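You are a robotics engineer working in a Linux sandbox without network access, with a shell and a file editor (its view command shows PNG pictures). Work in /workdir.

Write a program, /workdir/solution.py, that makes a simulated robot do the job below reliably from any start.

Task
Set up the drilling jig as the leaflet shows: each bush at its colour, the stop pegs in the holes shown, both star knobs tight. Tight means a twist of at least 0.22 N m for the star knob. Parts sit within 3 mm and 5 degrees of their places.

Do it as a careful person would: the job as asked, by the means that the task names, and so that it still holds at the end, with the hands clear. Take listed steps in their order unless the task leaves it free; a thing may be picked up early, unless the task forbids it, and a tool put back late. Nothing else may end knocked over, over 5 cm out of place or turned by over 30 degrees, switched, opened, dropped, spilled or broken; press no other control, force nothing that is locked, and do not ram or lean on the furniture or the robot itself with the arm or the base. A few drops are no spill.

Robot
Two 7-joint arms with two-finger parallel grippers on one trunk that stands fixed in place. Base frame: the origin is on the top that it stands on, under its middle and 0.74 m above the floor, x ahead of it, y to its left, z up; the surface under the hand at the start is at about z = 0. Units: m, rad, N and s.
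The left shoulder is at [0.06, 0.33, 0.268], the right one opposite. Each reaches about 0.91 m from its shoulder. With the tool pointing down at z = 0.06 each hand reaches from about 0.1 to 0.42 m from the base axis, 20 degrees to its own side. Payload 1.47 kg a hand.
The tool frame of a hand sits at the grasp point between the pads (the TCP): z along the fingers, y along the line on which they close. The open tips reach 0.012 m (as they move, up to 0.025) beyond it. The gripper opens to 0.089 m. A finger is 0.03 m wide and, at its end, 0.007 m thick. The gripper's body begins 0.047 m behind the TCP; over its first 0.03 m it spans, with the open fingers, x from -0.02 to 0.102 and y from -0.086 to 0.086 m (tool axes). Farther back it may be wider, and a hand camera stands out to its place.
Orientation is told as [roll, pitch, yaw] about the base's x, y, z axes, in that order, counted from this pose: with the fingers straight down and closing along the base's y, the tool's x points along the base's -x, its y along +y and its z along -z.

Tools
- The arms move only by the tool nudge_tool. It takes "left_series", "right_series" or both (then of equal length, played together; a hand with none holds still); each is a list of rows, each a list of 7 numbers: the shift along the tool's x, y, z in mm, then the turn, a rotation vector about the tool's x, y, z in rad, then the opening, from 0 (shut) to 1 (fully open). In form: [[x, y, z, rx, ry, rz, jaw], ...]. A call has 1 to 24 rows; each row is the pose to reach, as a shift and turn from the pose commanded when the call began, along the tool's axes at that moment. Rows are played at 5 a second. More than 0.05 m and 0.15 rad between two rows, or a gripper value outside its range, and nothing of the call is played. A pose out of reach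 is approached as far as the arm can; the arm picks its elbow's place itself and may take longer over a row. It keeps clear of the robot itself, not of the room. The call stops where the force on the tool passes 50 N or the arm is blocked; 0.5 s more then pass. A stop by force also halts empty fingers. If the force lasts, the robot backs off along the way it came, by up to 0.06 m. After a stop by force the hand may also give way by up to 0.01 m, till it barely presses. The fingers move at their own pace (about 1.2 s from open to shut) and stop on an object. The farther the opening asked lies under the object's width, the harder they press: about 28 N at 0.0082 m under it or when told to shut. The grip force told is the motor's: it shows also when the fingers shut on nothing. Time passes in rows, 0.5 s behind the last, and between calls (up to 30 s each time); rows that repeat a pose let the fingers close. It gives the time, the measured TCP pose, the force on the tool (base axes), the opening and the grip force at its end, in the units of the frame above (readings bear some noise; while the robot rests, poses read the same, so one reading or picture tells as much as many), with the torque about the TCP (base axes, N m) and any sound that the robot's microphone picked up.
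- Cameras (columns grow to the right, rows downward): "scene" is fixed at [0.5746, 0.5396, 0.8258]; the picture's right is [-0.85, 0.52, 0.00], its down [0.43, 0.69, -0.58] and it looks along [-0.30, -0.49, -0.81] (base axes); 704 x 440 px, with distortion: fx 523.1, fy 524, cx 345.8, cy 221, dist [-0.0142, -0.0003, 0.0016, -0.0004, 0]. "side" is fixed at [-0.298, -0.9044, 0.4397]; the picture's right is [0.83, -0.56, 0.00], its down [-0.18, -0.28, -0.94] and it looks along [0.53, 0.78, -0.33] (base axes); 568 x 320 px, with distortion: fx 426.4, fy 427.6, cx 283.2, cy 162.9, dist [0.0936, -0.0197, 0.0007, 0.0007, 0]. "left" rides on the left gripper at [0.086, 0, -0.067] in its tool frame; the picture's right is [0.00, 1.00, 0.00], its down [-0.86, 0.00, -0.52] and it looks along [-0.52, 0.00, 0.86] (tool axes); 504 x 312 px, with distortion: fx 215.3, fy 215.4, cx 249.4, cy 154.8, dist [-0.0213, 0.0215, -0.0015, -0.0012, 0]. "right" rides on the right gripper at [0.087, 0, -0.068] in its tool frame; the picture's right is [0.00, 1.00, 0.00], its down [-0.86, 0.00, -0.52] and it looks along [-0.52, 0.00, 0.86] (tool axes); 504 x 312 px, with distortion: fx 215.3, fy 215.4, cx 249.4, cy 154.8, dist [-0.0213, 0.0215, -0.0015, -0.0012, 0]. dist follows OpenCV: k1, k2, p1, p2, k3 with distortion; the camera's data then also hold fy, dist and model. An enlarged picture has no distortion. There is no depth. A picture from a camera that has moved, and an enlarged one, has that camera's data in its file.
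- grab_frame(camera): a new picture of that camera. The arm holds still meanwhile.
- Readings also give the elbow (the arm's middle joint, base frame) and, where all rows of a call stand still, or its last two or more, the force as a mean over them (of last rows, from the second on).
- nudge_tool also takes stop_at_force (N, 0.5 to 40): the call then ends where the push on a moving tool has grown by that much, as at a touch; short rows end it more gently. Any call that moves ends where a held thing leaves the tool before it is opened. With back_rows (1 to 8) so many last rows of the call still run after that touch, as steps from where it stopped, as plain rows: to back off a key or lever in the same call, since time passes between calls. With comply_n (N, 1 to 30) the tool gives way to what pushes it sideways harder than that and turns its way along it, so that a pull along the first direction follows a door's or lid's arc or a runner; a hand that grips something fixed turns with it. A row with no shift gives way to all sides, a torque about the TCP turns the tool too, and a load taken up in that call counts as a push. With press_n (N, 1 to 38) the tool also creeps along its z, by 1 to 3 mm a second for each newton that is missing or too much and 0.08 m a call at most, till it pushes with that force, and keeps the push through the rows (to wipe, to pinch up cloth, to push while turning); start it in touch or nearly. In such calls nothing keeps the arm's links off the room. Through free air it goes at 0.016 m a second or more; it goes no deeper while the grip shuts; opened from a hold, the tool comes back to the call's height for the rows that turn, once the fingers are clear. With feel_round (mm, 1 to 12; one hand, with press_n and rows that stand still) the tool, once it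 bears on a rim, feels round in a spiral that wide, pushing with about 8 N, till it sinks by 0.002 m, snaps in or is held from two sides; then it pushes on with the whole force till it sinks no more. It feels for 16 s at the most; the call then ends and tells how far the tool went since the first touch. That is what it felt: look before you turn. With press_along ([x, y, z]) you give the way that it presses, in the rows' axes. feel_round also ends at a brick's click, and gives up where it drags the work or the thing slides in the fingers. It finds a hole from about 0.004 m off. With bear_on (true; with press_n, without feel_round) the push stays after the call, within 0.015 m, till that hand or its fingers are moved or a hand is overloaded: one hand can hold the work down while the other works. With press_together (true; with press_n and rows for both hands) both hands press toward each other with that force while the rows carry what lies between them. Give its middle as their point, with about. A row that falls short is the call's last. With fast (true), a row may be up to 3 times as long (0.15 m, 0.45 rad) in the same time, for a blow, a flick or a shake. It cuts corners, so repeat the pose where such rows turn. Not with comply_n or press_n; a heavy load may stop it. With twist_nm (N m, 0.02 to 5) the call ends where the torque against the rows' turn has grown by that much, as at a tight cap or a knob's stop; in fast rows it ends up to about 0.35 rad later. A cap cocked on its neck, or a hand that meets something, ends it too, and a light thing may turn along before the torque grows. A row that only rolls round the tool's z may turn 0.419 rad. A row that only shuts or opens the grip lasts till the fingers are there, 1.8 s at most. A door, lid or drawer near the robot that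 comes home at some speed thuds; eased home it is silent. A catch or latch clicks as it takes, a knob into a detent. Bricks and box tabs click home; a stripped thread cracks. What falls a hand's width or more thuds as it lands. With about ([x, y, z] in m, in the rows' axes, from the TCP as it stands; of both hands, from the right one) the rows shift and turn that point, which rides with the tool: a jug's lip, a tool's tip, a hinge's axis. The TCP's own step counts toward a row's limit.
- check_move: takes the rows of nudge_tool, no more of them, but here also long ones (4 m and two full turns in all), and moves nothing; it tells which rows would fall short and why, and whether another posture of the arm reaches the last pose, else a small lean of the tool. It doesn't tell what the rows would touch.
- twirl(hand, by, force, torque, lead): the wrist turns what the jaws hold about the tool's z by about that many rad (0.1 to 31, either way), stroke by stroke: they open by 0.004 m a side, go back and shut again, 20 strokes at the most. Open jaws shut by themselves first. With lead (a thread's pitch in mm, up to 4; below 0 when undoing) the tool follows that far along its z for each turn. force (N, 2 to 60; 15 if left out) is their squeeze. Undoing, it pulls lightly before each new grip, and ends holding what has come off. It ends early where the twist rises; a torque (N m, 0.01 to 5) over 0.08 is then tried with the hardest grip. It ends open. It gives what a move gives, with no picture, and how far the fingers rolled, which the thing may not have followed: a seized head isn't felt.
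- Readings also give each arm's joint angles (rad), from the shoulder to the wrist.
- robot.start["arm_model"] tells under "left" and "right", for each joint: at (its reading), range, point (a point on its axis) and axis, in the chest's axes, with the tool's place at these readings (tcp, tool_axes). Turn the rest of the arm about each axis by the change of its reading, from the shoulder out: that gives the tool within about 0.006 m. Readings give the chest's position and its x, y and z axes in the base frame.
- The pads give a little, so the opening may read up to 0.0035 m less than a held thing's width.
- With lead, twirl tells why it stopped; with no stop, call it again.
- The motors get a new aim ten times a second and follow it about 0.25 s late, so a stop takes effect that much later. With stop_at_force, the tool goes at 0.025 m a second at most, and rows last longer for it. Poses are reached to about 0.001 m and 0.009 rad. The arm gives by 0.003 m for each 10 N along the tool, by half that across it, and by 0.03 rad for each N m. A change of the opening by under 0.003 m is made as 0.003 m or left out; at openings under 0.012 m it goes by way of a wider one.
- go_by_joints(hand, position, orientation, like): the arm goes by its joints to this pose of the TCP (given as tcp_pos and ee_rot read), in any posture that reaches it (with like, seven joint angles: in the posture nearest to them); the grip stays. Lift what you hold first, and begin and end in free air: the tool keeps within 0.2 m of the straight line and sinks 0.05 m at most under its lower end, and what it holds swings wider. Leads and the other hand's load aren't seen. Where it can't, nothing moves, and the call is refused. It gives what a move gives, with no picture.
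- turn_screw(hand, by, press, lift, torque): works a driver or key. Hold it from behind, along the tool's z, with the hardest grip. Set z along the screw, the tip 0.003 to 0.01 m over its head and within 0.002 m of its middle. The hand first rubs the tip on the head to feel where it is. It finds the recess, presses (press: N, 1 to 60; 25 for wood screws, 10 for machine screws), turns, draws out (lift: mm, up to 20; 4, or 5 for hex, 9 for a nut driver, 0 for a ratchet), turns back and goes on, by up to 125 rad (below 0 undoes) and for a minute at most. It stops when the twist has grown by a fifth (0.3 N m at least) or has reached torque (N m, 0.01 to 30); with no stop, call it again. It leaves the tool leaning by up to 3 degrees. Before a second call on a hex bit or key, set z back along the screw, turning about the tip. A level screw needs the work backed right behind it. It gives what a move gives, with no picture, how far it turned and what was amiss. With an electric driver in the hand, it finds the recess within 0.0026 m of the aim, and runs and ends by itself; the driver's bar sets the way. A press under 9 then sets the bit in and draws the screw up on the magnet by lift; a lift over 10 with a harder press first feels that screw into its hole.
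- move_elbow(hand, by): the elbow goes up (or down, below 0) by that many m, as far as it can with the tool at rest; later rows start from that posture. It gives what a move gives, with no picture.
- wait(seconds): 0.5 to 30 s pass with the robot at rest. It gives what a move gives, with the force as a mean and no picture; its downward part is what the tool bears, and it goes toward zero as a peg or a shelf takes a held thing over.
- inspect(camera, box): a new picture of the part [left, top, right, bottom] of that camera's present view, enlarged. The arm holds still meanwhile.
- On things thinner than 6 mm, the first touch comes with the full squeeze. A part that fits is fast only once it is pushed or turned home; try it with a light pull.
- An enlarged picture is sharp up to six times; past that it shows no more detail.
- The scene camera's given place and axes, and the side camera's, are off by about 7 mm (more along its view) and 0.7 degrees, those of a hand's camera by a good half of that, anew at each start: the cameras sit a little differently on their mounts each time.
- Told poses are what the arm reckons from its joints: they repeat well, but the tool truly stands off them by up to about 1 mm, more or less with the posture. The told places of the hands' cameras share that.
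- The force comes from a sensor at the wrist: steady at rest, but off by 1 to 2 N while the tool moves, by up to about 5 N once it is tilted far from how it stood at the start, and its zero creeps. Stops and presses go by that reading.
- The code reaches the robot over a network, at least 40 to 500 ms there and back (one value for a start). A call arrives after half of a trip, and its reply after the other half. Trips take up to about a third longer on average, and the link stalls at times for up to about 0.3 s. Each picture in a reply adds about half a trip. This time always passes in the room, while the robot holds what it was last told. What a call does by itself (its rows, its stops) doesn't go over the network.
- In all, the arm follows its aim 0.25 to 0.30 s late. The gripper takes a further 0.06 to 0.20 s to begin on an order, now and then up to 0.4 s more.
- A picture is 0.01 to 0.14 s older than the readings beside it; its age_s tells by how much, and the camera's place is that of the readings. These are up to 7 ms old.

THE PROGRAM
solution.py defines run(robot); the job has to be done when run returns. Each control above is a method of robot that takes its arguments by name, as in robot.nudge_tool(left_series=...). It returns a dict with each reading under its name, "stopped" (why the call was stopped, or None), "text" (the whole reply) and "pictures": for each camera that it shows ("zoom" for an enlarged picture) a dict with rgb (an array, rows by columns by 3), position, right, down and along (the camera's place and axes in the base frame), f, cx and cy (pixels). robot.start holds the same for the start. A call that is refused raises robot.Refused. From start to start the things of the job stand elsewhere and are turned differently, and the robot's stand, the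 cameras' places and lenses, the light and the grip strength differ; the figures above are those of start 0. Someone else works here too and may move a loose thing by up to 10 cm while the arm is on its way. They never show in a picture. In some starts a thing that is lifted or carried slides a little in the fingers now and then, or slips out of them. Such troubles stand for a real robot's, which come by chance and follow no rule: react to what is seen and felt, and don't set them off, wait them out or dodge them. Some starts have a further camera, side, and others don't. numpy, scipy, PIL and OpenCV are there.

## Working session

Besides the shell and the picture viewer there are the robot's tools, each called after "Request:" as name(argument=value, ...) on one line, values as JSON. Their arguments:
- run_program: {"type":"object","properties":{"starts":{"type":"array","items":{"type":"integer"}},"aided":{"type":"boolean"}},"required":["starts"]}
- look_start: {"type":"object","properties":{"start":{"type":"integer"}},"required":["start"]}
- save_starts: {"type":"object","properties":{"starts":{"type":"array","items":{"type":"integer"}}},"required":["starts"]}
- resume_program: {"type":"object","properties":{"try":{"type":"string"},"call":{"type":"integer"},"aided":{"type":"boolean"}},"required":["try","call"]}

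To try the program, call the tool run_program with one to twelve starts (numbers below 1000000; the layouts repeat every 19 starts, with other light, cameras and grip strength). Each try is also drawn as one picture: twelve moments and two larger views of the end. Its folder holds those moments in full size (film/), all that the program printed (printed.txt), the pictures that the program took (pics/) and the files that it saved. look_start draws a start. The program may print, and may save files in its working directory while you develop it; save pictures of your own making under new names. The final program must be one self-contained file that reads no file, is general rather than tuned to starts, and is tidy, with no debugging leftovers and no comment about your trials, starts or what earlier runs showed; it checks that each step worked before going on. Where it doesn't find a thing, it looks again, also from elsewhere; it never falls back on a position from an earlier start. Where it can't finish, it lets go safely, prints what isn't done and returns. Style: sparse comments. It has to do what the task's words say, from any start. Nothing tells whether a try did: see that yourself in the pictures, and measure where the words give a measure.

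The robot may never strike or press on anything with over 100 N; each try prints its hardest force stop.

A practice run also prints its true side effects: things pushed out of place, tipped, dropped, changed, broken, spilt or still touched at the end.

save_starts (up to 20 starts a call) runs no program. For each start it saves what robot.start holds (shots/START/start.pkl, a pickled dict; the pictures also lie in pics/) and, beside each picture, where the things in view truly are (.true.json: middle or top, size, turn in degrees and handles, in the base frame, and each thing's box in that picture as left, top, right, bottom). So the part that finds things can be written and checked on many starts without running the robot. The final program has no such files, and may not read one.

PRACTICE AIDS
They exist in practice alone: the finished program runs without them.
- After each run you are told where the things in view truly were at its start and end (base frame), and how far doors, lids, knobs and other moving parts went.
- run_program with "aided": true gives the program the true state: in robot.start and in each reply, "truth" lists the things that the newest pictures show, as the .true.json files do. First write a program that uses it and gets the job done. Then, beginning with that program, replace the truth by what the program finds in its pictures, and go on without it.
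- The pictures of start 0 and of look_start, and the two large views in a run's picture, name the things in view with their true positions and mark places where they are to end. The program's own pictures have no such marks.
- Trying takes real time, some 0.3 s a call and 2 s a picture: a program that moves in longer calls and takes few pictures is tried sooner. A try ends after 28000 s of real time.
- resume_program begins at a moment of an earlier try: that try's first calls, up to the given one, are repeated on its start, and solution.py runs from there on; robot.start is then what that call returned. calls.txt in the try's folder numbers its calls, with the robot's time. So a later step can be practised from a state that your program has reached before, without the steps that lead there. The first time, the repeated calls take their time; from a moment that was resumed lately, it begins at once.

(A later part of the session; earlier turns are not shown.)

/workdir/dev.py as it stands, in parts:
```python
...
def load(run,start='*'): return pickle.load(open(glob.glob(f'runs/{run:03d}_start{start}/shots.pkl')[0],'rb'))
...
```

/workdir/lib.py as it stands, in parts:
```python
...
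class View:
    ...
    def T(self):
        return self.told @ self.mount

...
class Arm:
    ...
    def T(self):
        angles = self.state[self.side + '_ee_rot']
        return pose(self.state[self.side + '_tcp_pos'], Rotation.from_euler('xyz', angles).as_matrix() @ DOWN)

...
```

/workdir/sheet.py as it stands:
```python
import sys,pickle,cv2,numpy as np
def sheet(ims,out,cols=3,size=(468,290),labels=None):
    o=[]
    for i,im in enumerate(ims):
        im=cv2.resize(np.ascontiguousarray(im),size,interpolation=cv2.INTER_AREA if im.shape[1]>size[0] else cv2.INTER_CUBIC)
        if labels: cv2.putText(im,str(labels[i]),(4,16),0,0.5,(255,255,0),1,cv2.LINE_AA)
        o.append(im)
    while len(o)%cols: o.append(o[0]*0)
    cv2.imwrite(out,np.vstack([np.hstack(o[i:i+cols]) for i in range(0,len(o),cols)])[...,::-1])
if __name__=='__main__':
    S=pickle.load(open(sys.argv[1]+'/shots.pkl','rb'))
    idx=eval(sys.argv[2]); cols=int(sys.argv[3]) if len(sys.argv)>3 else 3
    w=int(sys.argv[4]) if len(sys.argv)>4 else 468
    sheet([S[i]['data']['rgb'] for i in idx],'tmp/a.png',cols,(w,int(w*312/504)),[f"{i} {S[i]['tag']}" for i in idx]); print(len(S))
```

```bash
cd /workdir && for s in 115 119 132; do echo "=== $s"; grep -E "^(aligned|CMP BAD|>> (probe|in|twirl|pressed)|TROUBLE|STEP|meeting)" runs/020_start$s/log.txt | cut -c1-170; done
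```

```text
=== 115
aligned right [-0.37   0.146 -0.607] [-0.411 -0.115 -0.71 ]
aligned left [0.006 0.635 0.333] [-0.116 -0.462  0.533]
STEP fence (32, 0, 5) 0
meeting 0.86 [-0.49  -0.119  0.395] [-0.452  0.189  0.206]
>> probe fence [0.165 0.856 0.798] depth 12.2 tool x [-0.004 -1.   ]
>> in fence [0.065 0.756 0.998] 0.8 x err -0.76 y err -0.06
STEP riser (10, 100, 18.0) 0
>> probe riser [0.633 0.111 0.024] depth 55.0 tool x [-0.009 -1.   ]
>> in riser [0.433 0.111 0.224] 0.0 x err -0.12 y err -0.43
STEP riser (10, -100, 18.0) 0
>> probe riser [0.198 0.117 0.224] depth 54.8 tool x [ 0.001 -0.902]
>> in riser [0.198 0.317 0.324] 0.2 x err -0.32 y err -0.2
STEP bar (10, 0, 48) 0
>> probe bar [-0.022  0.038  0.122] depth 24.9 tool x [-0. -1.]
>> in bar [-0.422 -0.062 -0.078] 0.1 x err 0.06 y err 0.42
STEP washer (10, 100, 62.0) 0
>> probe washer [0.202 0.377 2.283] depth 8.7 tool x [-0.503  0.864]
>> in washer [0.202 0.377 2.283] 2.3 x err 0.22 y err 0.36
STEP washer (10, -100, 62.0) 0
>> probe washer [0.472 0.396 4.778] depth 6.2 tool x [-0.7   -0.698]
>> in washer [0.372 0.396 4.878] 4.8 x err -0.54 y err 0.02
STEP knob (10, 100, 64.5) 0
>> probe knob [-0.079  0.798 -1.216] x err -0.73 y err -0.33
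>> twirl None 12.008 [0.909 1.132 4.877]
>> twirl None 12.008 [0.893 0.582 1.675]
>> twirl None 12.008 [ 1.988  0.983 -1.222]
>> twirl the twist at the wrist rose to the torque asked for 1.082 [ 0.343  0.246 -1.223]
>> twirl the twist at the wrist rose to the torque asked for 0.367 [-1.348  0.358 -0.923]
STEP knob (10, -100, 64.5) 0
STEP knob (10, -100, 64.5) 1
>> probe knob [ 0.118 -0.345 -1.289] x err -0.24 y err 0.27
>> twirl None 12.008 [ 0.638 -0.466  5.613]
>> twirl None 12.008 [ 0.119 -0.386  2.616]
>> twirl None 12.008 [ 0.437 -0.582 -0.587]
>> twirl the twist at the wrist rose to the torque asked for 0.698 [ 0.386  0.013 -0.789]
>> twirl the twist at the wrist rose to the torque asked for 0.0 [ 0.344 -0.148 -0.89 ]
STEP red (0, 54, 0.5) 0
>> probe red [-0.114  0.091 11.258] depth 2.2 tool x [ 0.497 -0.868]
>> in red [-0.214  0.491  7.358] 7.4 x err -0.53 y err -0.06
>> pressed red 0.3 [-0.245  0.241  0.341]
STEP yellow (0, 18, 0.5) 0
>> probe yellow [0.035 0.605 9.066] depth 4.4 tool x [0.262 0.965]
>> in yellow [-0.065  0.705  6.966] 7.0 x err 0.66 y err -0.25
>> pressed yellow -0.3 [ 0.257 -0.159 -0.259]
STEP green (0, -18, 0.5) 0
STEP green (0, -18, 0.5) 1
>> probe green [ 0.26   0.036 11.561] depth 1.9 tool x [0.258 0.966]
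>> in green [ 0.16  -0.264  6.561] 6.6 x err -0.21 y err 0.22
>> pressed green -0.2 [ 0.26  -0.359 -0.159]
STEP blue (0, -54, 0.5) 0
>> probe blue [ 0.261 -0.092  6.989] depth 6.5 tool x [0.001 1.   ]
>> in blue [ 0.261 -0.192  6.989] 7.0 x err -0.19 y err 0.26
>> pressed blue -0.3 [-0.438 -1.159 -0.259]
STEP peg (-42, 80, 4) 0
>> probe peg [-0.134  0.215  7.984] depth 6.0 tool x [-0.966  0.26 ]
>> in peg [-0.134  0.315  8.084] 8.0 x err 0.21 y err 0.27
>> pressed peg -0.5 [ 0.006 -0.515 -0.459]
STEP peg (-42, -40, 4) 0
>> probe peg [-0.046 -0.06   7.706] depth 6.3 tool x [-0.001  1.   ]
>> in peg [-0.046 -0.06   7.606] 7.7 x err -0.06 y err -0.05
>> pressed peg -0.3 [ 0.579  0.185 -0.259]
=== 119
aligned right [ 0.144  0.654 -0.138] [ 0.128 -0.699 -0.319]
aligned left [ 0.794  0.613 -0.912] [ 0.883 -0.513 -0.781]
STEP fence (32, 0, 5) 0
STEP fence (32, 0, 5) 1
>> probe fence [ 0.25  -0.627  0.227] depth 12.8 tool x [-0.001  1.   ]
>> in fence [-0.15  -0.527  0.827] 0.2 x err -0.53 y err -0.15
STEP riser (10, 100, 18.0) 0
>> probe riser [ 0.299 -0.084  0.067] depth 54.9 tool x [0.004 1.   ]
>> in riser [ 0.199 -0.184  0.567] 0.1 x err -0.18 y err 0.2
STEP riser (10, -100, 18.0) 0
>> probe riser [ 0.776 -0.038  0.217] depth 54.8 tool x [0.01  0.988]
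>> in riser [ 0.776 -0.038  0.217] 0.2 x err -0.03 y err 0.78
STEP bar (10, 0, 48) 0
>> probe bar [ 0.327 -0.835 -0.559] depth 25.6 tool x [ 0.004 -1.   ]
>> in bar [ 0.027 -0.435 -0.459] -0.6 x err 0.43 y err -0.03
STEP washer (10, 100, 62.0) 0
>> probe washer [ 0.604 -0.431  1.909] depth 9.1 tool x [ 0.868 -0.497]
>> in washer [ 0.504 -0.331  1.909] 1.9 x err 0.6 y err 0.04
STEP washer (10, -100, 62.0) 0
>> probe washer [0.593 0.097 1.82 ] depth 9.2 tool x [ 0.503 -0.864]
>> in washer [0.493 0.197 1.82 ] 1.8 x err 0.08 y err -0.53
STEP knob (10, 100, 64.5) 0
>> probe knob [-0.513  0.649 -1.404] x err -0.82 y err 0.12
>> twirl None 12.008 [-0.455 -0.226  3.902]
>> twirl None 12.008 [-0.24  -0.52   2.203]
>> twirl None 12.008 [-0.078 -0.875 -0.395]
>> twirl the twist at the wrist rose to the torque asked for 0.716 [ 1.471 -0.059 -0.598]
>> twirl the twist at the wrist rose to the torque asked for 0.367 [ 0.967 -0.603 -0.8  ]
STEP knob (10, -100, 64.5) 0
>> probe knob [ 0.24  -0.67  -1.129] x err -0.46 y err 0.54
>> twirl None 12.008 [ 0.253 -1.191  4.57 ]
>> twirl None 12.008 [ 0.246 -0.617  1.468]
>> twirl None 12.008 [ 0.147 -1.613 -1.427]
>> twirl the twist at the wrist rose to the torque asked for 1.501 [ 0.338 -1.112 -1.631]
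>> twirl the twist at the wrist rose to the torque asked for 0.017 [ 0.51   0.829 -1.931]
STEP red (0, 54, 0.5) 0
>> probe red [-0.045 -0.238 11.799] depth 1.7 tool x [0.259 0.966]
>> in red [ 0.255 -0.538  8.099] 8.1 x err -0.45 y err 0.39
>> pressed red 0.2 [-0.482  0.313  0.241]
STEP yellow (0, 18, 0.5) 0
>> probe yellow [ 0.318 -0.531 11.808] depth 1.7 tool x [0.255 0.967]
>> in yellow [ 0.318 -0.831  9.808] 9.8 x err -0.72 y err 0.52
>> pressed yellow 0.3 [-0.999 -0.487  0.341]
STEP green (0, -18, 0.5) 0
>> probe green [ 0.751 -0.409  7.947] depth 5.6 tool x [0.253 0.967]
>> in green [ 0.551 -0.309  7.247] 7.2 x err -0.16 y err 0.61
>> pressed green 0.0 [-0.216 -0.387  0.041]
STEP blue (0, -54, 0.5) 0
>> probe blue [-0.218 -0.548 11.785] depth 1.7 tool x [0.256 0.966]
>> in blue [-0.418 -1.448  8.385] 8.4 x err -1.51 y err -0.03
>> pressed blue -0.1 [-0.034 -0.487 -0.059]
STEP peg (-42, 80, 4) 0
>> probe peg [ 0.054 -0.214  7.249] depth 6.8 tool x [0.966 0.26 ]
>> in peg [ 0.154 -0.114  7.349] 7.2 x err 0.12 y err 0.15
>> pressed peg 0.0 [0.259 0.093 0.041]
STEP peg (-42, -40, 4) 0
>> probe peg [-0.203 -0.077  7.223] depth 6.8 tool x [ 0.966 -0.258]
>> in peg [-0.203 -0.077  7.223] 7.2 x err -0.18 y err 0.13
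>> pressed peg -0.3 [-0.314 -0.307 -0.259]
=== 132
aligned right [ 0.369 -0.128 -0.113] [0.421 0.233 0.108]
aligned left [ 0.235 -0.556 -0.5  ] [ 0.516  0.575 -0.119]
CMP BAD fence 0.88 [-1.865  1.966  3.257] 0 6
STEP fence (32, 0, 5) 0
>> probe fence [-0.397  0.601  4.114] depth 8.9 tool x [0.001 0.999]
>> in fence [-1.697  1.401  2.314] 2.3 x err 1.4 y err -1.7
>> in fence [-0.797  2.101  0.514] 0.5 x err 2.1 y err -0.8
STEP riser (10, 100, 18.0) 0
>> probe riser [ 0.106 -0.105 -0.082] depth 55.1 tool x [-0.002 -1.   ]
>> in riser [ 0.106 -0.105  0.018] -0.1 x err 0.1 y err -0.11
STEP riser (10, -100, 18.0) 0
TROUBLE the fingers missed the riser block
STEP riser (10, -100, 18.0) 1
>> probe riser [ 0.009 -0.532 -0.323] depth 55.3 tool x [-0.003 -0.955]
>> in riser [ 0.009 -0.532 -0.323] -0.3 x err 0.53 y err -0.01
STEP bar (10, 0, 48) 0
>> probe bar [ 0.254 -0.532  0.268] depth 24.7 tool x [ 0.004 -1.   ]
>> in bar [-0.046 -0.332  0.368] 0.3 x err 0.33 y err 0.05
STEP washer (10, 100, 62.0) 0
>> probe washer [ 0.532 -0.482  1.74 ] depth 9.3 tool x [ 0.71  -0.704]
>> in washer [ 0.532 -0.482  1.84 ] 1.7 x err 0.72 y err -0.03
STEP washer (10, -100, 62.0) 0
>> probe washer [-0.014 -0.318  1.861] depth 9.1 tool x [ 0.505 -0.863]
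>> in washer [-0.014 -0.318  1.961] 1.9 x err 0.27 y err 0.17
STEP knob (10, 100, 64.5) 0
>> probe knob [-0.248  0.269 -1.523] x err -0.36 y err 0.08
>> twirl None 12.008 [-0.447 -0.458  4.38 ]
>> twirl None 12.008 [-0.491 -0.6    1.491]
>> twirl None 12.008 [-0.221 -1.353 -0.721]
>> twirl the twist at the wrist rose to the torque asked for 0.698 [ 0.988  0.48  -1.32 ]
>> twirl the twist at the wrist rose to the torque asked for 0.0 [ 0.93   0.464 -0.519]
STEP knob (10, -100, 64.5) 0
STEP knob (10, -100, 64.5) 1
>> probe knob [ 0.052 -0.589 -1.234] x err 0.54 y err 0.25
>> twirl None 12.008 [-0.497 -0.957  5.167]
>> twirl None 12.008 [ 0.056 -0.023  3.372]
>> twirl None 12.008 [-0.135 -0.202  1.071]
>> twirl the twist at the wrist rose to the torque asked for 0.698 [ 0.679 -0.529  0.768]
>> twirl the twist at the wrist rose to the torque asked for 0.157 [ 0.927 -0.636  0.267]
STEP red (0, 54, 0.5) 0
>> probe red [ 0.235 -0.432 11.454] depth 2.0 tool x [0.261 0.965]
>> in red [-0.265 -0.632  7.454] 7.5 x err -0.68 y err -0.09
>> pressed red -0.3 [-0.153  0.662 -0.259]
STEP yellow (0, 18, 0.5) 0
TROUBLE the yellow bush could not be lifted
STEP yellow (0, 18, 0.5) 1
>> probe yellow [-0.005 -0.267 11.435] depth 2.1 tool x [0.256 0.967]
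>> in yellow [-0.205 -0.867  6.735] 6.7 x err -0.89 y err 0.02
>> pressed yellow -0.2 [-0.12   0.062 -0.159]
STEP green (0, -18, 0.5) 0
>> probe green [ 0.537  0.265 11.451] depth 2.0 tool x [0.257 0.966]
>> in green [ 0.237 -0.335  7.851] 7.9 x err -0.26 y err 0.32
>> pressed green 0.0 [ 0.013 -0.138  0.041]
STEP blue (0, -54, 0.5) 0
TROUBLE the blue bush could not be lifted
STEP blue (0, -54, 0.5) 1
meeting 0.7 [-0.442  0.011 -0.114] [ 0.063  0.117 -0.168]
>> probe blue [ 0.019 -0.111 11.102] depth 2.4 tool x [ 0.261 -0.965]
>> in blue [ 0.319 -0.111  9.502] 9.5 x err 0.19 y err -0.28
>> pressed blue -0.3 [-0.454  0.862 -0.259]
STEP peg (-42, 80, 4) 0
>> probe peg [-0.279 -0.191  6.772] depth 7.2 tool x [0.866 0.5  ]
>> in peg [-0.279 -0.091  6.872] 6.8 x err -0.29 y err -0.06
>> pressed peg -0.1 [-0.101  0.304 -0.059]
STEP peg (-42, -40, 4) 0
>> probe peg [-0.251 -0.111  7.516] depth 6.5 tool x [ 0.965 -0.262]
>> in peg [-0.251 -0.111  7.516] 7.5 x err -0.21 y err 0.17
>> pressed peg -0.2 [-0.18   0.204 -0.159]
```

```bash
cd /workdir && for d in runs/020_start*; do stat -c '%n %w %y' $d/log.txt; done; awk '/STEP fence/{c++} /STEP riser/{exit} c==1' runs/020_start132/log.txt | cut -c1-230; grep -n "tried fence\|FOUND fence" runs/020_start132/log.txt; awk '/STEP yellow/{c++} c==1' runs/020_start132/log.txt | cut -c1-250
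```

```text
runs/020_start115/log.txt 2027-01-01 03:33:03.743684763 +0000 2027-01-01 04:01:29.563747110 +0000
runs/020_start119/log.txt 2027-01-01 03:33:03.743684763 +0000 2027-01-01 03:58:51.835741345 +0000
runs/020_start123/log.txt 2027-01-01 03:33:03.743684763 +0000 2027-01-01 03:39:27.586336703 +0000
runs/020_start132/log.txt 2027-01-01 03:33:03.743684763 +0000 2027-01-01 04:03:22.276008679 +0000
STEP fence (32, 0, 5) 0
plans fence 16 0.18 r g0.00 lean0.00 gap32 r0.462 tw-0.8 | 0.36 r g0.00 lean0.00 gap32 r0.462 tw2.3 | 0.49 r g0.40 lean0.00 gap32 r0.462 tw-0.8
   #123 r go_by_joints 1.6s t=243.9 0  p [ 513.3 -314.3  166.1] F [-0.6  0.2  0.4] gap 88.7 q [ 0.04 -0.02  0.02  2.27 -0.12  0.83  0.97] 
   #125 r nudge_tool 0.8s t=245.9 2  p [ 513.  -314.5  166. ] F [-0.5 -0.1  0.5] gap 52.0 
   #126 r picture 51 pick.look_again zoom 1.2
again fence 0.95 [ 1.562 -1.483  0.08 ] 3.2
   #127 r nudge_tool 2.7s t=252.1 13 {'stop_at_force': 5} p [ 525.  -327.8   47.1] F [-0.3 -0.1  0.3] gap 32.0 
   #128 r nudge_tool 1.3s t=254.0 2  p [ 525.3 -327.7   47.3] F [-0.1  0.3  0.6] gap 18.0 
   #129 r picture 52 pick.note_hold zoom 1.0
hold fence 0.61 [-0.274  0.225  0.001] [ 0.061 -0.09  -0.332]
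   #130 r nudge_tool 1.4s t=256.1 3 {'stop_at_force': 35} p [ 525.3 -327.3   69. ] F [ 0.1  0.3 -0.3] gap 18.0 
   #131 r nudge_tool 0.9s t=257.3 2  p [ 523.4 -325.3  109.3] F [-0.2  0.1 -0.2] gap 18.0 
   #133 r nudge_tool 1.4s t=259.8 6  p [ 523.  -325.   339.9] F [ 0.2  0.3 -0.4] gap 18.0 
   #134 r go_by_joints 2.1s t=262.5 0  p [336.5   0.3 339.8] F [ 0.   0.6 -0.7] gap 18.0 q [ 0.78 -0.2   0.08  1.95  0.04  1.35 -0.73] 
   #135 r nudge_tool 1.5s t=264.5 6  p [336.5  -0.1 106.5] F [ 0.1  0.  -0.3] gap 18.0 
   #137 r picture 53 bring.has_slid zoom 1.0
held fence 0.88 [-0.232 -0.074  0.763] [-0.112 -0.43   0.016] across 0.38 along 0.7
   #138 r picture 54 advance.bring zoom 2.2
base 0.98 [ 0.257  0.058 -0.243] -0.04
   #139 r nudge_tool 1.0s t=266.5 1  p [337.6  -1.2 101.1] F [ 0.   0.4 -0.4] gap 18.0 
   #140 r nudge_tool 1.8s t=268.8 4 {'stop_at_force': 4} p [337.2  -0.9  63.7] F [ 0.2  0.2 -0.5] gap 18.0 
   #141 r nudge_tool 0.9s t=270.0 2  p [337.3  -0.7  64. ] F [ 0.2  0.1 -0.8] gap 18.0 
   #142 r nudge_tool 1.2s t=271.4 8 {'stop_at_force': 3} p [337.2  -0.6  63.1] F [-0.2  0.3 -0.6] gap 18.0 stopped in row 3 (right hand): touch [line]
   #143 r nudge_tool 0.9s t=272.6 2  p [337.1  -0.7  63. ] F [ 0.1  0.5 -0.5] gap 18.0 
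   #144 r nudge_tool 0.8s t=273.8 2  p [337.1  -0.3  61.7] F [ 0.   0.2 -0.8] gap 18.0 
   #145 r nudge_tool 1.6s t=275.9 7 {'stop_at_force': 3} p [337.   -0.3  52.4] F [-0.1  0.3  0.4] gap 18.0 stopped in row 7 (right hand): touch [line]
   #146 r nudge_tool 0.9s t=277.1 2  p [337.   -0.2  52.4] F [0.2 0.1 0.4] gap 18.0 
   #147 r nudge_tool 1.0s t=278.4 2  p [336.9  -0.2  52.4] F [-0.4 -0.3  1.6] gap 18.0 
   #148 r nudge_tool 1.0s t=279.5 2  p [337.   -0.1  52.3] F [-2.1 -2.   7. ] gap 18.0 
>> probe fence [-0.397  0.601  4.114] depth 8.9 tool x [0.001 0.999]
   #149 r nudge_tool 13.7s t=296.6 4 {'press_n': 8, 'feel_round': 4} p [335.6   0.4  50.7] F [ 0.1 -0.1  7.3] gap 18.0 the right tool went since the first touch: [-0.0015, 0.0008, -0.0013]
   #150 r nudge_tool 1.0s t=297.8 2  p [335.6   0.5  50.7] F [-0.2 -0.5  9.5] gap 18.0 
   #151 r nudge_tool 0.8s t=298.9 2  p [335.6   0.5  50.7] F [-0.9  0.5 10.3] gap 18.0 
   #152 r nudge_tool 0.8s t=300.1 2  p [335.7   0.6  50.6] F [-1.1 -0.5 12.9] gap 18.0 
   #153 r nudge_tool 0.8s t=301.3 2  p [335.7   0.6  50.5] F [-0.5 -1.5 14.6] gap 18.5 
   #154 r nudge_tool 0.8s t=302.6 2  p [335.7   0.7  50.5] F [0.4 2.1 5.7] gap 18.0 
>> in fence [-1.697  1.401  2.314] 2.3 x err 1.4 y err -1.7
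   #155 r nudge_tool 12.0s t=319.6 4 {'press_n': 8, 'feel_round': 4} p [336.5   1.4  48.7] F [-10.3  -0.1   6.7] gap 18.5 the right tool went since the first touch: [0.0008, 0.0005, -0.0018]
   #156 r nudge_tool 1.1s t=320.8 2  p [336.6   1.4  48.7] F [-10.3   0.3   7. ] gap 18.5 
>> in fence [-0.797  2.101  0.514] 0.5 x err 2.1 y err -0.8
   #157 r nudge_tool 1.1s t=322.8 2  p [336.3   1.4  48.7] F [0.  0.6 0. ] gap 25.3 
   #158 r nudge_tool 0.9s t=324.8 3 {'stop_at_force': 6} p [340.1  -0.8  77.9] F [ 0.3  0.4 -0.5] gap 25.3 
   #159 r nudge_tool 0.6s t=326.2 3  p [336.6  -3.2 167.8] F [0.1 0.6 0. ] gap 25.3 
   #160 r nudge_tool 0.6s t=327.8 2  p [336.5  -3.2 167.7] F [-0.1  0.4 -0.2] gap 48.0 
   #161 r picture 55 settle.find_in_seat zoom 1.1
base 0.96 [-0.146  0.282  0.082] -0.05
>> seen fence 0.79 0.6 [-0.264  0.091  0.27 ] 0.7 0.2
174:      tried fence 0.6 0.65 [ 521.935 -323.679   21.636] 177
175:      tried fence 0.58 0.88 [ 523.644 -325.511   28.718] 6
176:FOUND fence 0.88 [ 523.644 -325.511   28.718] tilt 6 yaw 43
STEP yellow (0, 18, 0.5) 0
plans yellow 8 0.02 r g0.00 lean0.00 gap36 r0.411 tw0.3 | 0.02 r g0.00 lean0.00 gap36 r0.411 tw0.5 | 0.26 r g0.23 lean0.00 gap36 r0.419 tw0.3
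   #518 r go_by_joints 1.1s t=1168.3 0  p [ 416.4 -125.8  110.8] F [ 0.8 -0.4 -0.1] gap 49.3 q [ 0.62 -0.01 -0.1   2.42 -0.    0.73 -0.26] 
   #520 r nudge_tool 0.7s t=1170.0 2  p [ 416.6 -124.7  110.4] F [ 0.4 -0.6  0. ] gap 56.5 
   #521 r picture 103 pick.look_again zoom 2.5
again yellow 0.85 [-0.208  0.022  0.   ] 0.0
   #522 r nudge_tool 2.0s t=1174.1 8 {'stop_at_force': 5} p [ 416.5 -124.7   40.2] F [ 0.7 -0.2 -0.3] gap 36.5 
   #523 r nudge_tool 1.2s t=1175.9 2  p [ 416.4 -124.7   40.2] F [ 0.6 -0.4 -0.2] gap 22.0 
   #524 r picture 104 pick.note_hold zoom 4.5
hold yellow 0.77 [-0.589  0.012  0.009] [-0.231  0.212 -0.007]
   #525 r nudge_tool 1.2s t=1177.8 3 {'stop_at_force': 35} p [ 415.9 -124.9   62. ] F [ 0.4 -0.1 -0.2] gap 0.0 stopped in row 3 (right hand): the held thing left the tool [=meas]
TROUBLE the yellow bush could not be lifted
   #526 l wait 0.7s t=1179.2 0 {'seconds': 0.7} p [199.8 330.2 560.4] F [-0.4  0.7 -0.1] gap 70.0 
   #527 r wait 0.7s t=1180.7 0 {'seconds': 0.7} p [ 415.9 -124.9   61.8] F [ 0.4 -0.2 -0.4] gap 0.0 
   #528 r nudge_tool 0.6s t=1181.9 2  p [ 415.9 -124.9   61.8] F [ 0.8 -0.2 -0.1] gap 0.0 
   #529 r nudge_tool 1.9s t=1185.7 8 {'stop_at_force': 25} p [ 416.2 -124.7  137.7] F [ 0.4 -0.2 -0.3] gap 0.0 
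```

```bash
cd /workdir && cat src/32_find.py; grep -n "fence" runs/020_start119/log.txt | cut -c1-200 | head -30; grep -n "CMP" runs/020_start1*/log.txt | grep -v leaflet | awk '{print}' | cut -c1-120 | grep "fence\|bar"
```

```text
# ---------------------------------------------------------------- finding shapes by paint and edges

# Relative to the bench top: log(R/G), log(B/G), the darkest and the brightest log level; then spread and most glare.
PAINTS = {'bench': (0, 0, -1.5, 0.2, 0.035, 0.2), 'beech': (0.01, -0.14, 0.2, 0.9, 0.04, 0.35),
          'pine': (-0.09, -0.11, 0.25, 1.0, 0.04, 0.3), 'birch': (-0.12, 0.06, 0.35, 1.2, 0.035, 0.5),
          'grey': (-0.25, 0.19, -0.4, 1.4, 0.06, 0), 'black': (-0.24, 0.19, -1.4, 0.25, 0.075, 0),
          'brass': (0.08, -0.8, -1.2, 1.0, 0.14, 0.45), 'yellow': (-0.07, -0.75, -0.4, 1.1, 0.08, 0.55),
          'red': (0.55, 0.06, -0.8, 0.8, 0.08, 0.55), 'green': (-0.62, -0.17, -0.8, 0.8, 0.08, 0.55),
          'blue': (-0.6, 0.52, -0.8, 0.8, 0.07, 0.45)}
GLARE = np.array([-0.26, 0.21])
LOOK_ALIKE = [('pine', 'birch'), ('brass', 'yellow'), ('grey', 'black')]


def tones_of(view):
    logs = np.log(smooth_of(view) + 8)
    return np.dstack([logs[..., 0] - logs[..., 1], logs[..., 2] - logs[..., 1], logs.mean(-1)])


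def bench_hue(view):
    """The bench's hue in this camera, from a picture that shows much of it."""
    pixels = np.stack(np.meshgrid(np.arange(2, view.width, 4), np.arange(2, view.height, 4)), -1).reshape(-1, 2)
    x, y, _ = view.on_level(pixels, 0).T
    tones = tones_of(view)[pixels[:, 1], pixels[:, 0]][(x > 0) & (x < 0.62) & (np.abs(y) < 0.55)]
    mode = np.array([0.28, -0.22, 4.45])
    for width in (2, 1.5, 1, 1, 0.7, 0.7):
        weights = np.exp(-0.5 * (((tones - mode) / (width * np.array([0.06, 0.06, 0.25]))) ** 2).sum(1)) + 1e-12
        mode = weights @ tones / weights.sum()
    return mode[:2]


def paint_map(view, paint):
    """How likely each pixel is to show this paint."""
    def likeness(name):
        *hue, low, high, spread, glare = PAINTS[name]
        off, way, level = tones[..., :2] - np.float32(hue), np.float32(GLARE - hue), tones[..., 2]
        off -= np.clip(off @ way / (way @ way + 1e-6), -0.5 * glare, glare)[..., None] * way
        return np.exp(-0.5 * (((off / spread) ** 2).sum(-1) + ((level - np.clip(level, low, high)) / 0.15) ** 2))

    if paint not in view.maps:
        tones = tones_of(view) - np.r_[view.hue, 0].astype(np.float32)
        levels = tones[..., 2][np.linalg.norm(tones[..., :2], axis=-1) < 0.035]
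        tones[..., 2] -= np.median(levels) if len(levels) > 4000 else 4.3
        like = {name: likeness(name) for name in PAINTS}
        for name in PAINTS:
            kin = next((group for group in LOOK_ALIKE if name in group), (name,))
            others = np.max([like[other] for other in PAINTS if other not in kin], axis=0)
            view.maps[name] = (like[name] / (like[name] + others + 0.04)).astype(np.float16)
    return view.maps[paint]


def edge_map(view, blur):
    """The colour gradient's tensor (xx, xy, yy) at a blur in pixels."""
    blur = round(max(blur, 0.9), 1)
    if blur not in view.maps:
        image = cv2.GaussianBlur(view.rgb.astype(np.float32), (0, 0), blur)
        gx, gy = (cv2.Sobel(image, -1, *d) * blur / 8 / np.sqrt(image.mean(-1, keepdims=True) + 20) for d in ((1, 0), (0, 1)))
        view.maps[blur] = np.dstack([(gx * gx).sum(-1), (gx * gy).sum(-1), (gy * gy).sum(-1)]).astype(np.float32)
    return view.maps[blur]


def uncovered(view, solids):
    """A mask of the pixels that show none of these solids."""
    mask = np.zeros((view.height, view.width), np.uint8)
    mask[2:-2, 2:-2] = 1
    for s in solids:
        corners = s.surface(0.02)
        corners = corners[(corners - view.T[:3, 3]) @ view.T[:3, 2] > 0.01]
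        if len(corners):
            cv2.fillConvexPoly(mask, cv2.convexHull(np.clip(view.project(corners), -9000, 9000).astype(np.int32)), 0)
    return mask


def look_up(view, image, points):
    """An image's values at these points, and whether they are in the picture and not behind a finger."""
    if not hasattr(view, 'free'):
        view.free = uncovered(view, view.screens)
    pixels = np.clip(view.project(points) + 0.5, 0, [view.width - 1, view.height - 1]).astype(int)
    return image[pixels[..., 1], pixels[..., 0]], view.free[pixels[..., 1], pixels[..., 0]]


def painted(view, shape, T, shifts=np.zeros((1, 3))):
    """The share of a shape's faces that show its paint, for each shift of its pose."""
    points, weights = shape.faces_seen(T, view.T[:3, 3])
    values, seen = look_up(view, paint_map(view, shape.paint), points + shifts[:, None])
    return (values * seen) @ weights / np.maximum(seen @ weights, 0.7 * weights.sum() + 1e-9)


def outlined(view, shape, T, shifts, step):
    """How well a shape's edges lie on the picture's, to within a step, for each shift of its pose."""
    rows = shape.seen_from(apply(inv(T), view.T[:3, 3]))
    rows = rows[::len(rows) // 90 + 1]
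    points = apply(T, rows[:, :3])
    tx, ty = unit(view.project(points + rows[:, 3:6] @ T[:3, :3].T * 1e-4) - view.project(points)).T
    tensor, seen = look_up(view, edge_map(view, 0.55 * step * scale_at(view, apply(T, shape.middle))), points + shifts[:, None])
    xx, xy, yy = np.moveaxis(tensor, -1, 0)
    along = np.maximum(xx * tx * tx + 2 * xy * tx * ty + yy * ty * ty, 0)
    across = np.maximum(np.sqrt(np.maximum(xx + yy - along, 0)) - np.sqrt(along), 0)
    return (across / (across + 0.5) * seen).sum(1) / np.maximum(seen.sum(1), 0.7 * len(rows))


def guesses(view, kind, spots, step):
    """(merit, pose, stance) of the best places for a part among the spots under its middle, best first."""
    shape, centre, found = SHAPES[kind], spots.mean(0), []
    for stance, rests in enumerate(RESTS[kind]):
        own = []
        for rest in rests:
            T = shifted(rest, centre)
            paint = painted(view, shape, T, spots - centre)
            keep = np.argsort(-paint)[:60 if shape.radius < 0.05 else 1500]
            keep = keep[paint[keep] > max(0.15, 0.6 * paint.max())]
            if len(keep):
                merit = outlined(view, shape, T, spots[keep] - centre, step) * np.sqrt(paint[keep])
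                own.append((merit.max(), shifted(rest, spots[keep[merit.argmax()]]), stance))
        own.sort(key=lambda g: -g[0])
        found += own[:1] + [g for g in own if between(g[1], own[0][1])[1] > 0.3][:1]
    return sorted(found, key=lambda g: -g[0])


def grid(centre, half_x, half_y, step):
    x, y = np.meshgrid(np.arange(-half_x, half_x + 1e-9, step), np.arange(-half_y, half_y + 1e-9, step), indexing='ij')
    return np.stack([centre[0] + x, centre[1] + y, 0 * x], -1)


def step_for(kind):
    return float(np.clip(SHAPES[kind].radius / 14, 0.003, 0.008))


def scan(view, kind, spots, known):
    """Guesses for each patch of the part's paint in a wide picture. spots: a grid on what the part may rest on."""
    shape, step = SHAPES[kind], step_for(kind)
    tops = spots + Z * apply(RESTS[kind][0][0], shape.hull[np.abs(shape.solids[0].distance(shape.hull)) < 1e-4])[:, 2].max()
    paint, seen = look_up(view, paint_map(view, shape.paint) * cv2.erode(uncovered(view, known), None), tops)
    paint = ndimage.gaussian_filter(paint.astype(float) * seen * ((tops - view.T[:3, 3]) @ view.T[:3, 2] > 0.05), 1.3)
    likely, found = paint > 0.25, []
    while likely.any() and len(found) < 14:
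        best = spots[np.unravel_index(np.argmax(paint * likely), paint.shape)]
        near = np.linalg.norm((spots - best)[..., :2], axis=-1) < 1.3 * shape.radius
        found.append(guesses(view, kind, spots[near & ndimage.binary_dilation(likely)], step)[:1])
        likely &= ~near
    return [g for one in found for g in one]


def level_axes(T):
    """Upright axes whose y lies along the part's y, or across a part that has tipped."""
    y = unit(np.cross(Z, T[:3, 2]) if abs(T[2, 2]) < 0.9 else T[:3, 1] * [1, 1, 0])
    return np.column_stack([np.cross(y, Z), y, Z])


def judge(views, kind, T, reach, height=0.0, screens=()):
    """A resting part's fitted pose, and a score for its edges and its paint. height: how unsure that is, in mm."""
    shape, tipped = SHAPES[kind], abs(T[2, 2]) < 0.9
    slack = (reach / MM, reach / MM, height, 4 * (kind == 'fence'), 3 * (tipped and kind not in ('fence', 'riser')),
             0 if kind in ROUND and not tipped else 5)
    T, edges = fit(views, shape, T, slack, reach, screens, level_axes(T))
    return T, edges * np.sqrt(min(1.0, 1.5 * max(painted(view, shape, T)[0] for view in views)))
200:candidates fence [(0.55, [532.0, -341.0, 25.0]), (0.45, [-20.0, -117.0, 25.0]), (0.39, [565.0, -374.0, 12.0]), (0.34, [477.0, -412.0, 40.0]), (0.29, [-20.0, -614.0, 25.0])]
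205:      tried fence 0.52 0.69 [ 531.944 -339.21    27.841] 3
206:      tried fence 0.48 0.62 [ 528.609 -341.936   16.483] 176
207:      tried fence 0.4 0.55 [ 526.301 -344.237   13.24 ] 90
208:      tried fence 0.38 0.51 [ 526.303 -344.241   13.278] 90
209:FOUND fence 0.69 [ 531.944 -339.21    27.841] tilt 3 yaw 48
329:CMP ok  fence 0.69 [ 0.668  1.038 -1.648] 6 3
341:STEP fence (32, 0, 5) 0
342:plans fence 16 0.18 r g0.00 lean0.00 gap32 r0.473 tw-0.7 | 0.39 r g0.00 lean0.00 gap32 r0.473 tw2.4 | 0.49 r g0.40 lean0.00 gap32 r0.473 tw-0.7
347:again fence 0.82 [-1.746  1.934  3.308] 5.0
348:STEP fence (32, 0, 5) 1
349:plans fence 16 0.22 r g0.00 lean0.00 gap32 r0.474 tw-0.7 | 0.44 r g0.00 lean0.00 gap32 r0.474 tw2.4 | 0.54 r g0.40 lean0.00 gap32 r0.474 tw-0.7
353:again fence 0.7 [ 1.59  -1.107 -1.324] 3.3
357:hold fence 0.9 [ 0.072  0.425 -0.009] [-0.534  0.359  0.036]
364:held fence 0.79 [-0.614 -0.103  1.511] [-0.035 -0.725 -0.026] across 0.65 along 1.5
378:>> probe fence [ 0.25  -0.627  0.227] depth 12.8 tool x [-0.001  1.   ]
380:>> in fence [-0.15  -0.527  0.827] 0.2 x err -0.53 y err -0.15
387:>> seen fence 0.86 0.7 [ 0.031  0.05  -0.075] 0.3 0.2
runs/020_start115/log.txt:232:CMP ok  bar 0.91 [ 0.056 -0.701  0.   ] 0 0
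runs/020_start115/log.txt:235:CMP ok  fence 0.72 [-0.463 -0.416  0.716] 90 90
runs/020_start119/log.txt:326:CMP ok  bar 0.94 [-0.674  0.649  0.   ] 0 0
runs/020_start119/log.txt:329:CMP ok  fence 0.69 [ 0.668  1.038 -1.648] 6 3
runs/020_start123/log.txt:266:CMP ok  bar 0.89 [ 1.159 -0.411  0.   ] 0 0
runs/020_start123/log.txt:271:CMP ok  fence 0.9 [-0.456  0.287  0.132] 0 1
runs/020_start132/log.txt:301:CMP ok  bar 0.93 [-0.352 -0.095  0.   ] 0 0
runs/020_start132/log.txt:305:CMP BAD fence 0.88 [-1.865  1.966  3.257] 0 6
```

```bash
cd /workdir && cat > t27.py <<'E'
from lib import *
import pickle,sys
np.set_printoptions(precision=2,suppress=True,legacy='1.25',linewidth=200)
S=pickle.load(open(sys.argv[1]+'/shots.pkl','rb'))
for i in eval(sys.argv[2]):
    s=S[i]; T=s['T'][s['hand']]
    print(i,s['tag'],'tool',T[:3,3]*1e3,'z axis deg',np.degrees(T[:2,2]),'x',T[:2,0],[(t['centre'],t['yaw'],t['tilt'],t.get('foot_top_z')) for t in s['truth'] or [] if sys.argv[3] in t['name']])
E
python3 t27.py runs/020_start132 "range(51,56)" fence; grep -n "picture" runs/020_start119/log.txt | sed -n 59,64p | cut -c1-100;  python3 t27.py runs/020_start119 "range(58,64)" fence; python3 sheet.py runs/020_start132 "[51,52,53,55]" 2 600
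```

```text
51 pick.look_again tool [ 512.96 -314.09  166.02] z axis deg [ 4.28 -4.62] x [ 0.68 -0.73] [([0.526, -0.328, 0.019], 133.0, 0, [0.0, 0.037])]
52 pick.note_hold tool [ 525.23 -327.63   47.34] z axis deg [ 1.98 -2.48] x [ 0.68 -0.73] [([0.526, -0.328, 0.019], 133.0, 1, [0.0, 0.037])]
53 bring.has_slid tool [336.45  -0.29 106.46] z axis deg [0.7  2.94] x [0. 1.] [([0.337, 0.0, 0.078], -90.0, 0, [0.059, 0.097])]
54 advance.bring tool [336.56  -0.18 106.64] z axis deg [0.71 2.96] x [0. 1.] [([0.337, 0.0, 0.078], -90.0, 0, [0.059, 0.097])]
55 settle.find_in_seat tool [336.41  -2.98 167.74] z axis deg [2.79 1.64] x [0.03 1.  ] [([0.337, 0.0, 0.024], -90.0, 0, [0.005, 0.042])]
346:   #147 r picture 58 pick.look_again zoom 1.2
352:   #152 r picture 59 pick.look_again zoom 1.3
356:   #155 r picture 60 pick.note_hold zoom 1.1
363:   #163 r picture 61 bring.has_slid zoom 1.0
365:   #164 r picture 62 advance.bring zoom 2.3
385:   #181 r picture 63 settle.find_in_seat zoom 1.3
58 pick.look_again tool [ 537.71 -344.35  165.6 ] z axis deg [-2.39  2.36] x [ 0.75 -0.66] [([0.531, -0.34, 0.023], 138.0, 6, [-0.002, 0.048])]
59 pick.look_again tool [ 546.33 -351.64  167.84] z axis deg [-5.89  5.49] x [ 0.73 -0.66] [([0.531, -0.34, 0.023], 138.0, 6, [-0.002, 0.048])]
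60 pick.note_hold tool [ 533.51 -340.58   47.85] z axis deg [-3.54  3.38] x [ 0.74 -0.67] [([0.532, -0.339, 0.023], 138.0, 5, [-0.002, 0.048])]
61 bring.has_slid tool [386.26 -48.93 105.61] z axis deg [-0.57 -0.12] x [0. 1.] [([0.387, -0.049, 0.081], -90.0, 0, [0.062, 0.1])]
62 advance.bring tool [386.37 -48.82 105.79] z axis deg [-0.56 -0.11] x [0. 1.] [([0.387, -0.049, 0.081], -90.0, 0, [0.062, 0.1])]
63 settle.find_in_seat tool [388.27 -49.2  168.97] z axis deg [-0.53 -0.1 ] x [0. 1.] [([0.387, -0.05, 0.024], -90.0, 0, [0.005, 0.042])]
145
```

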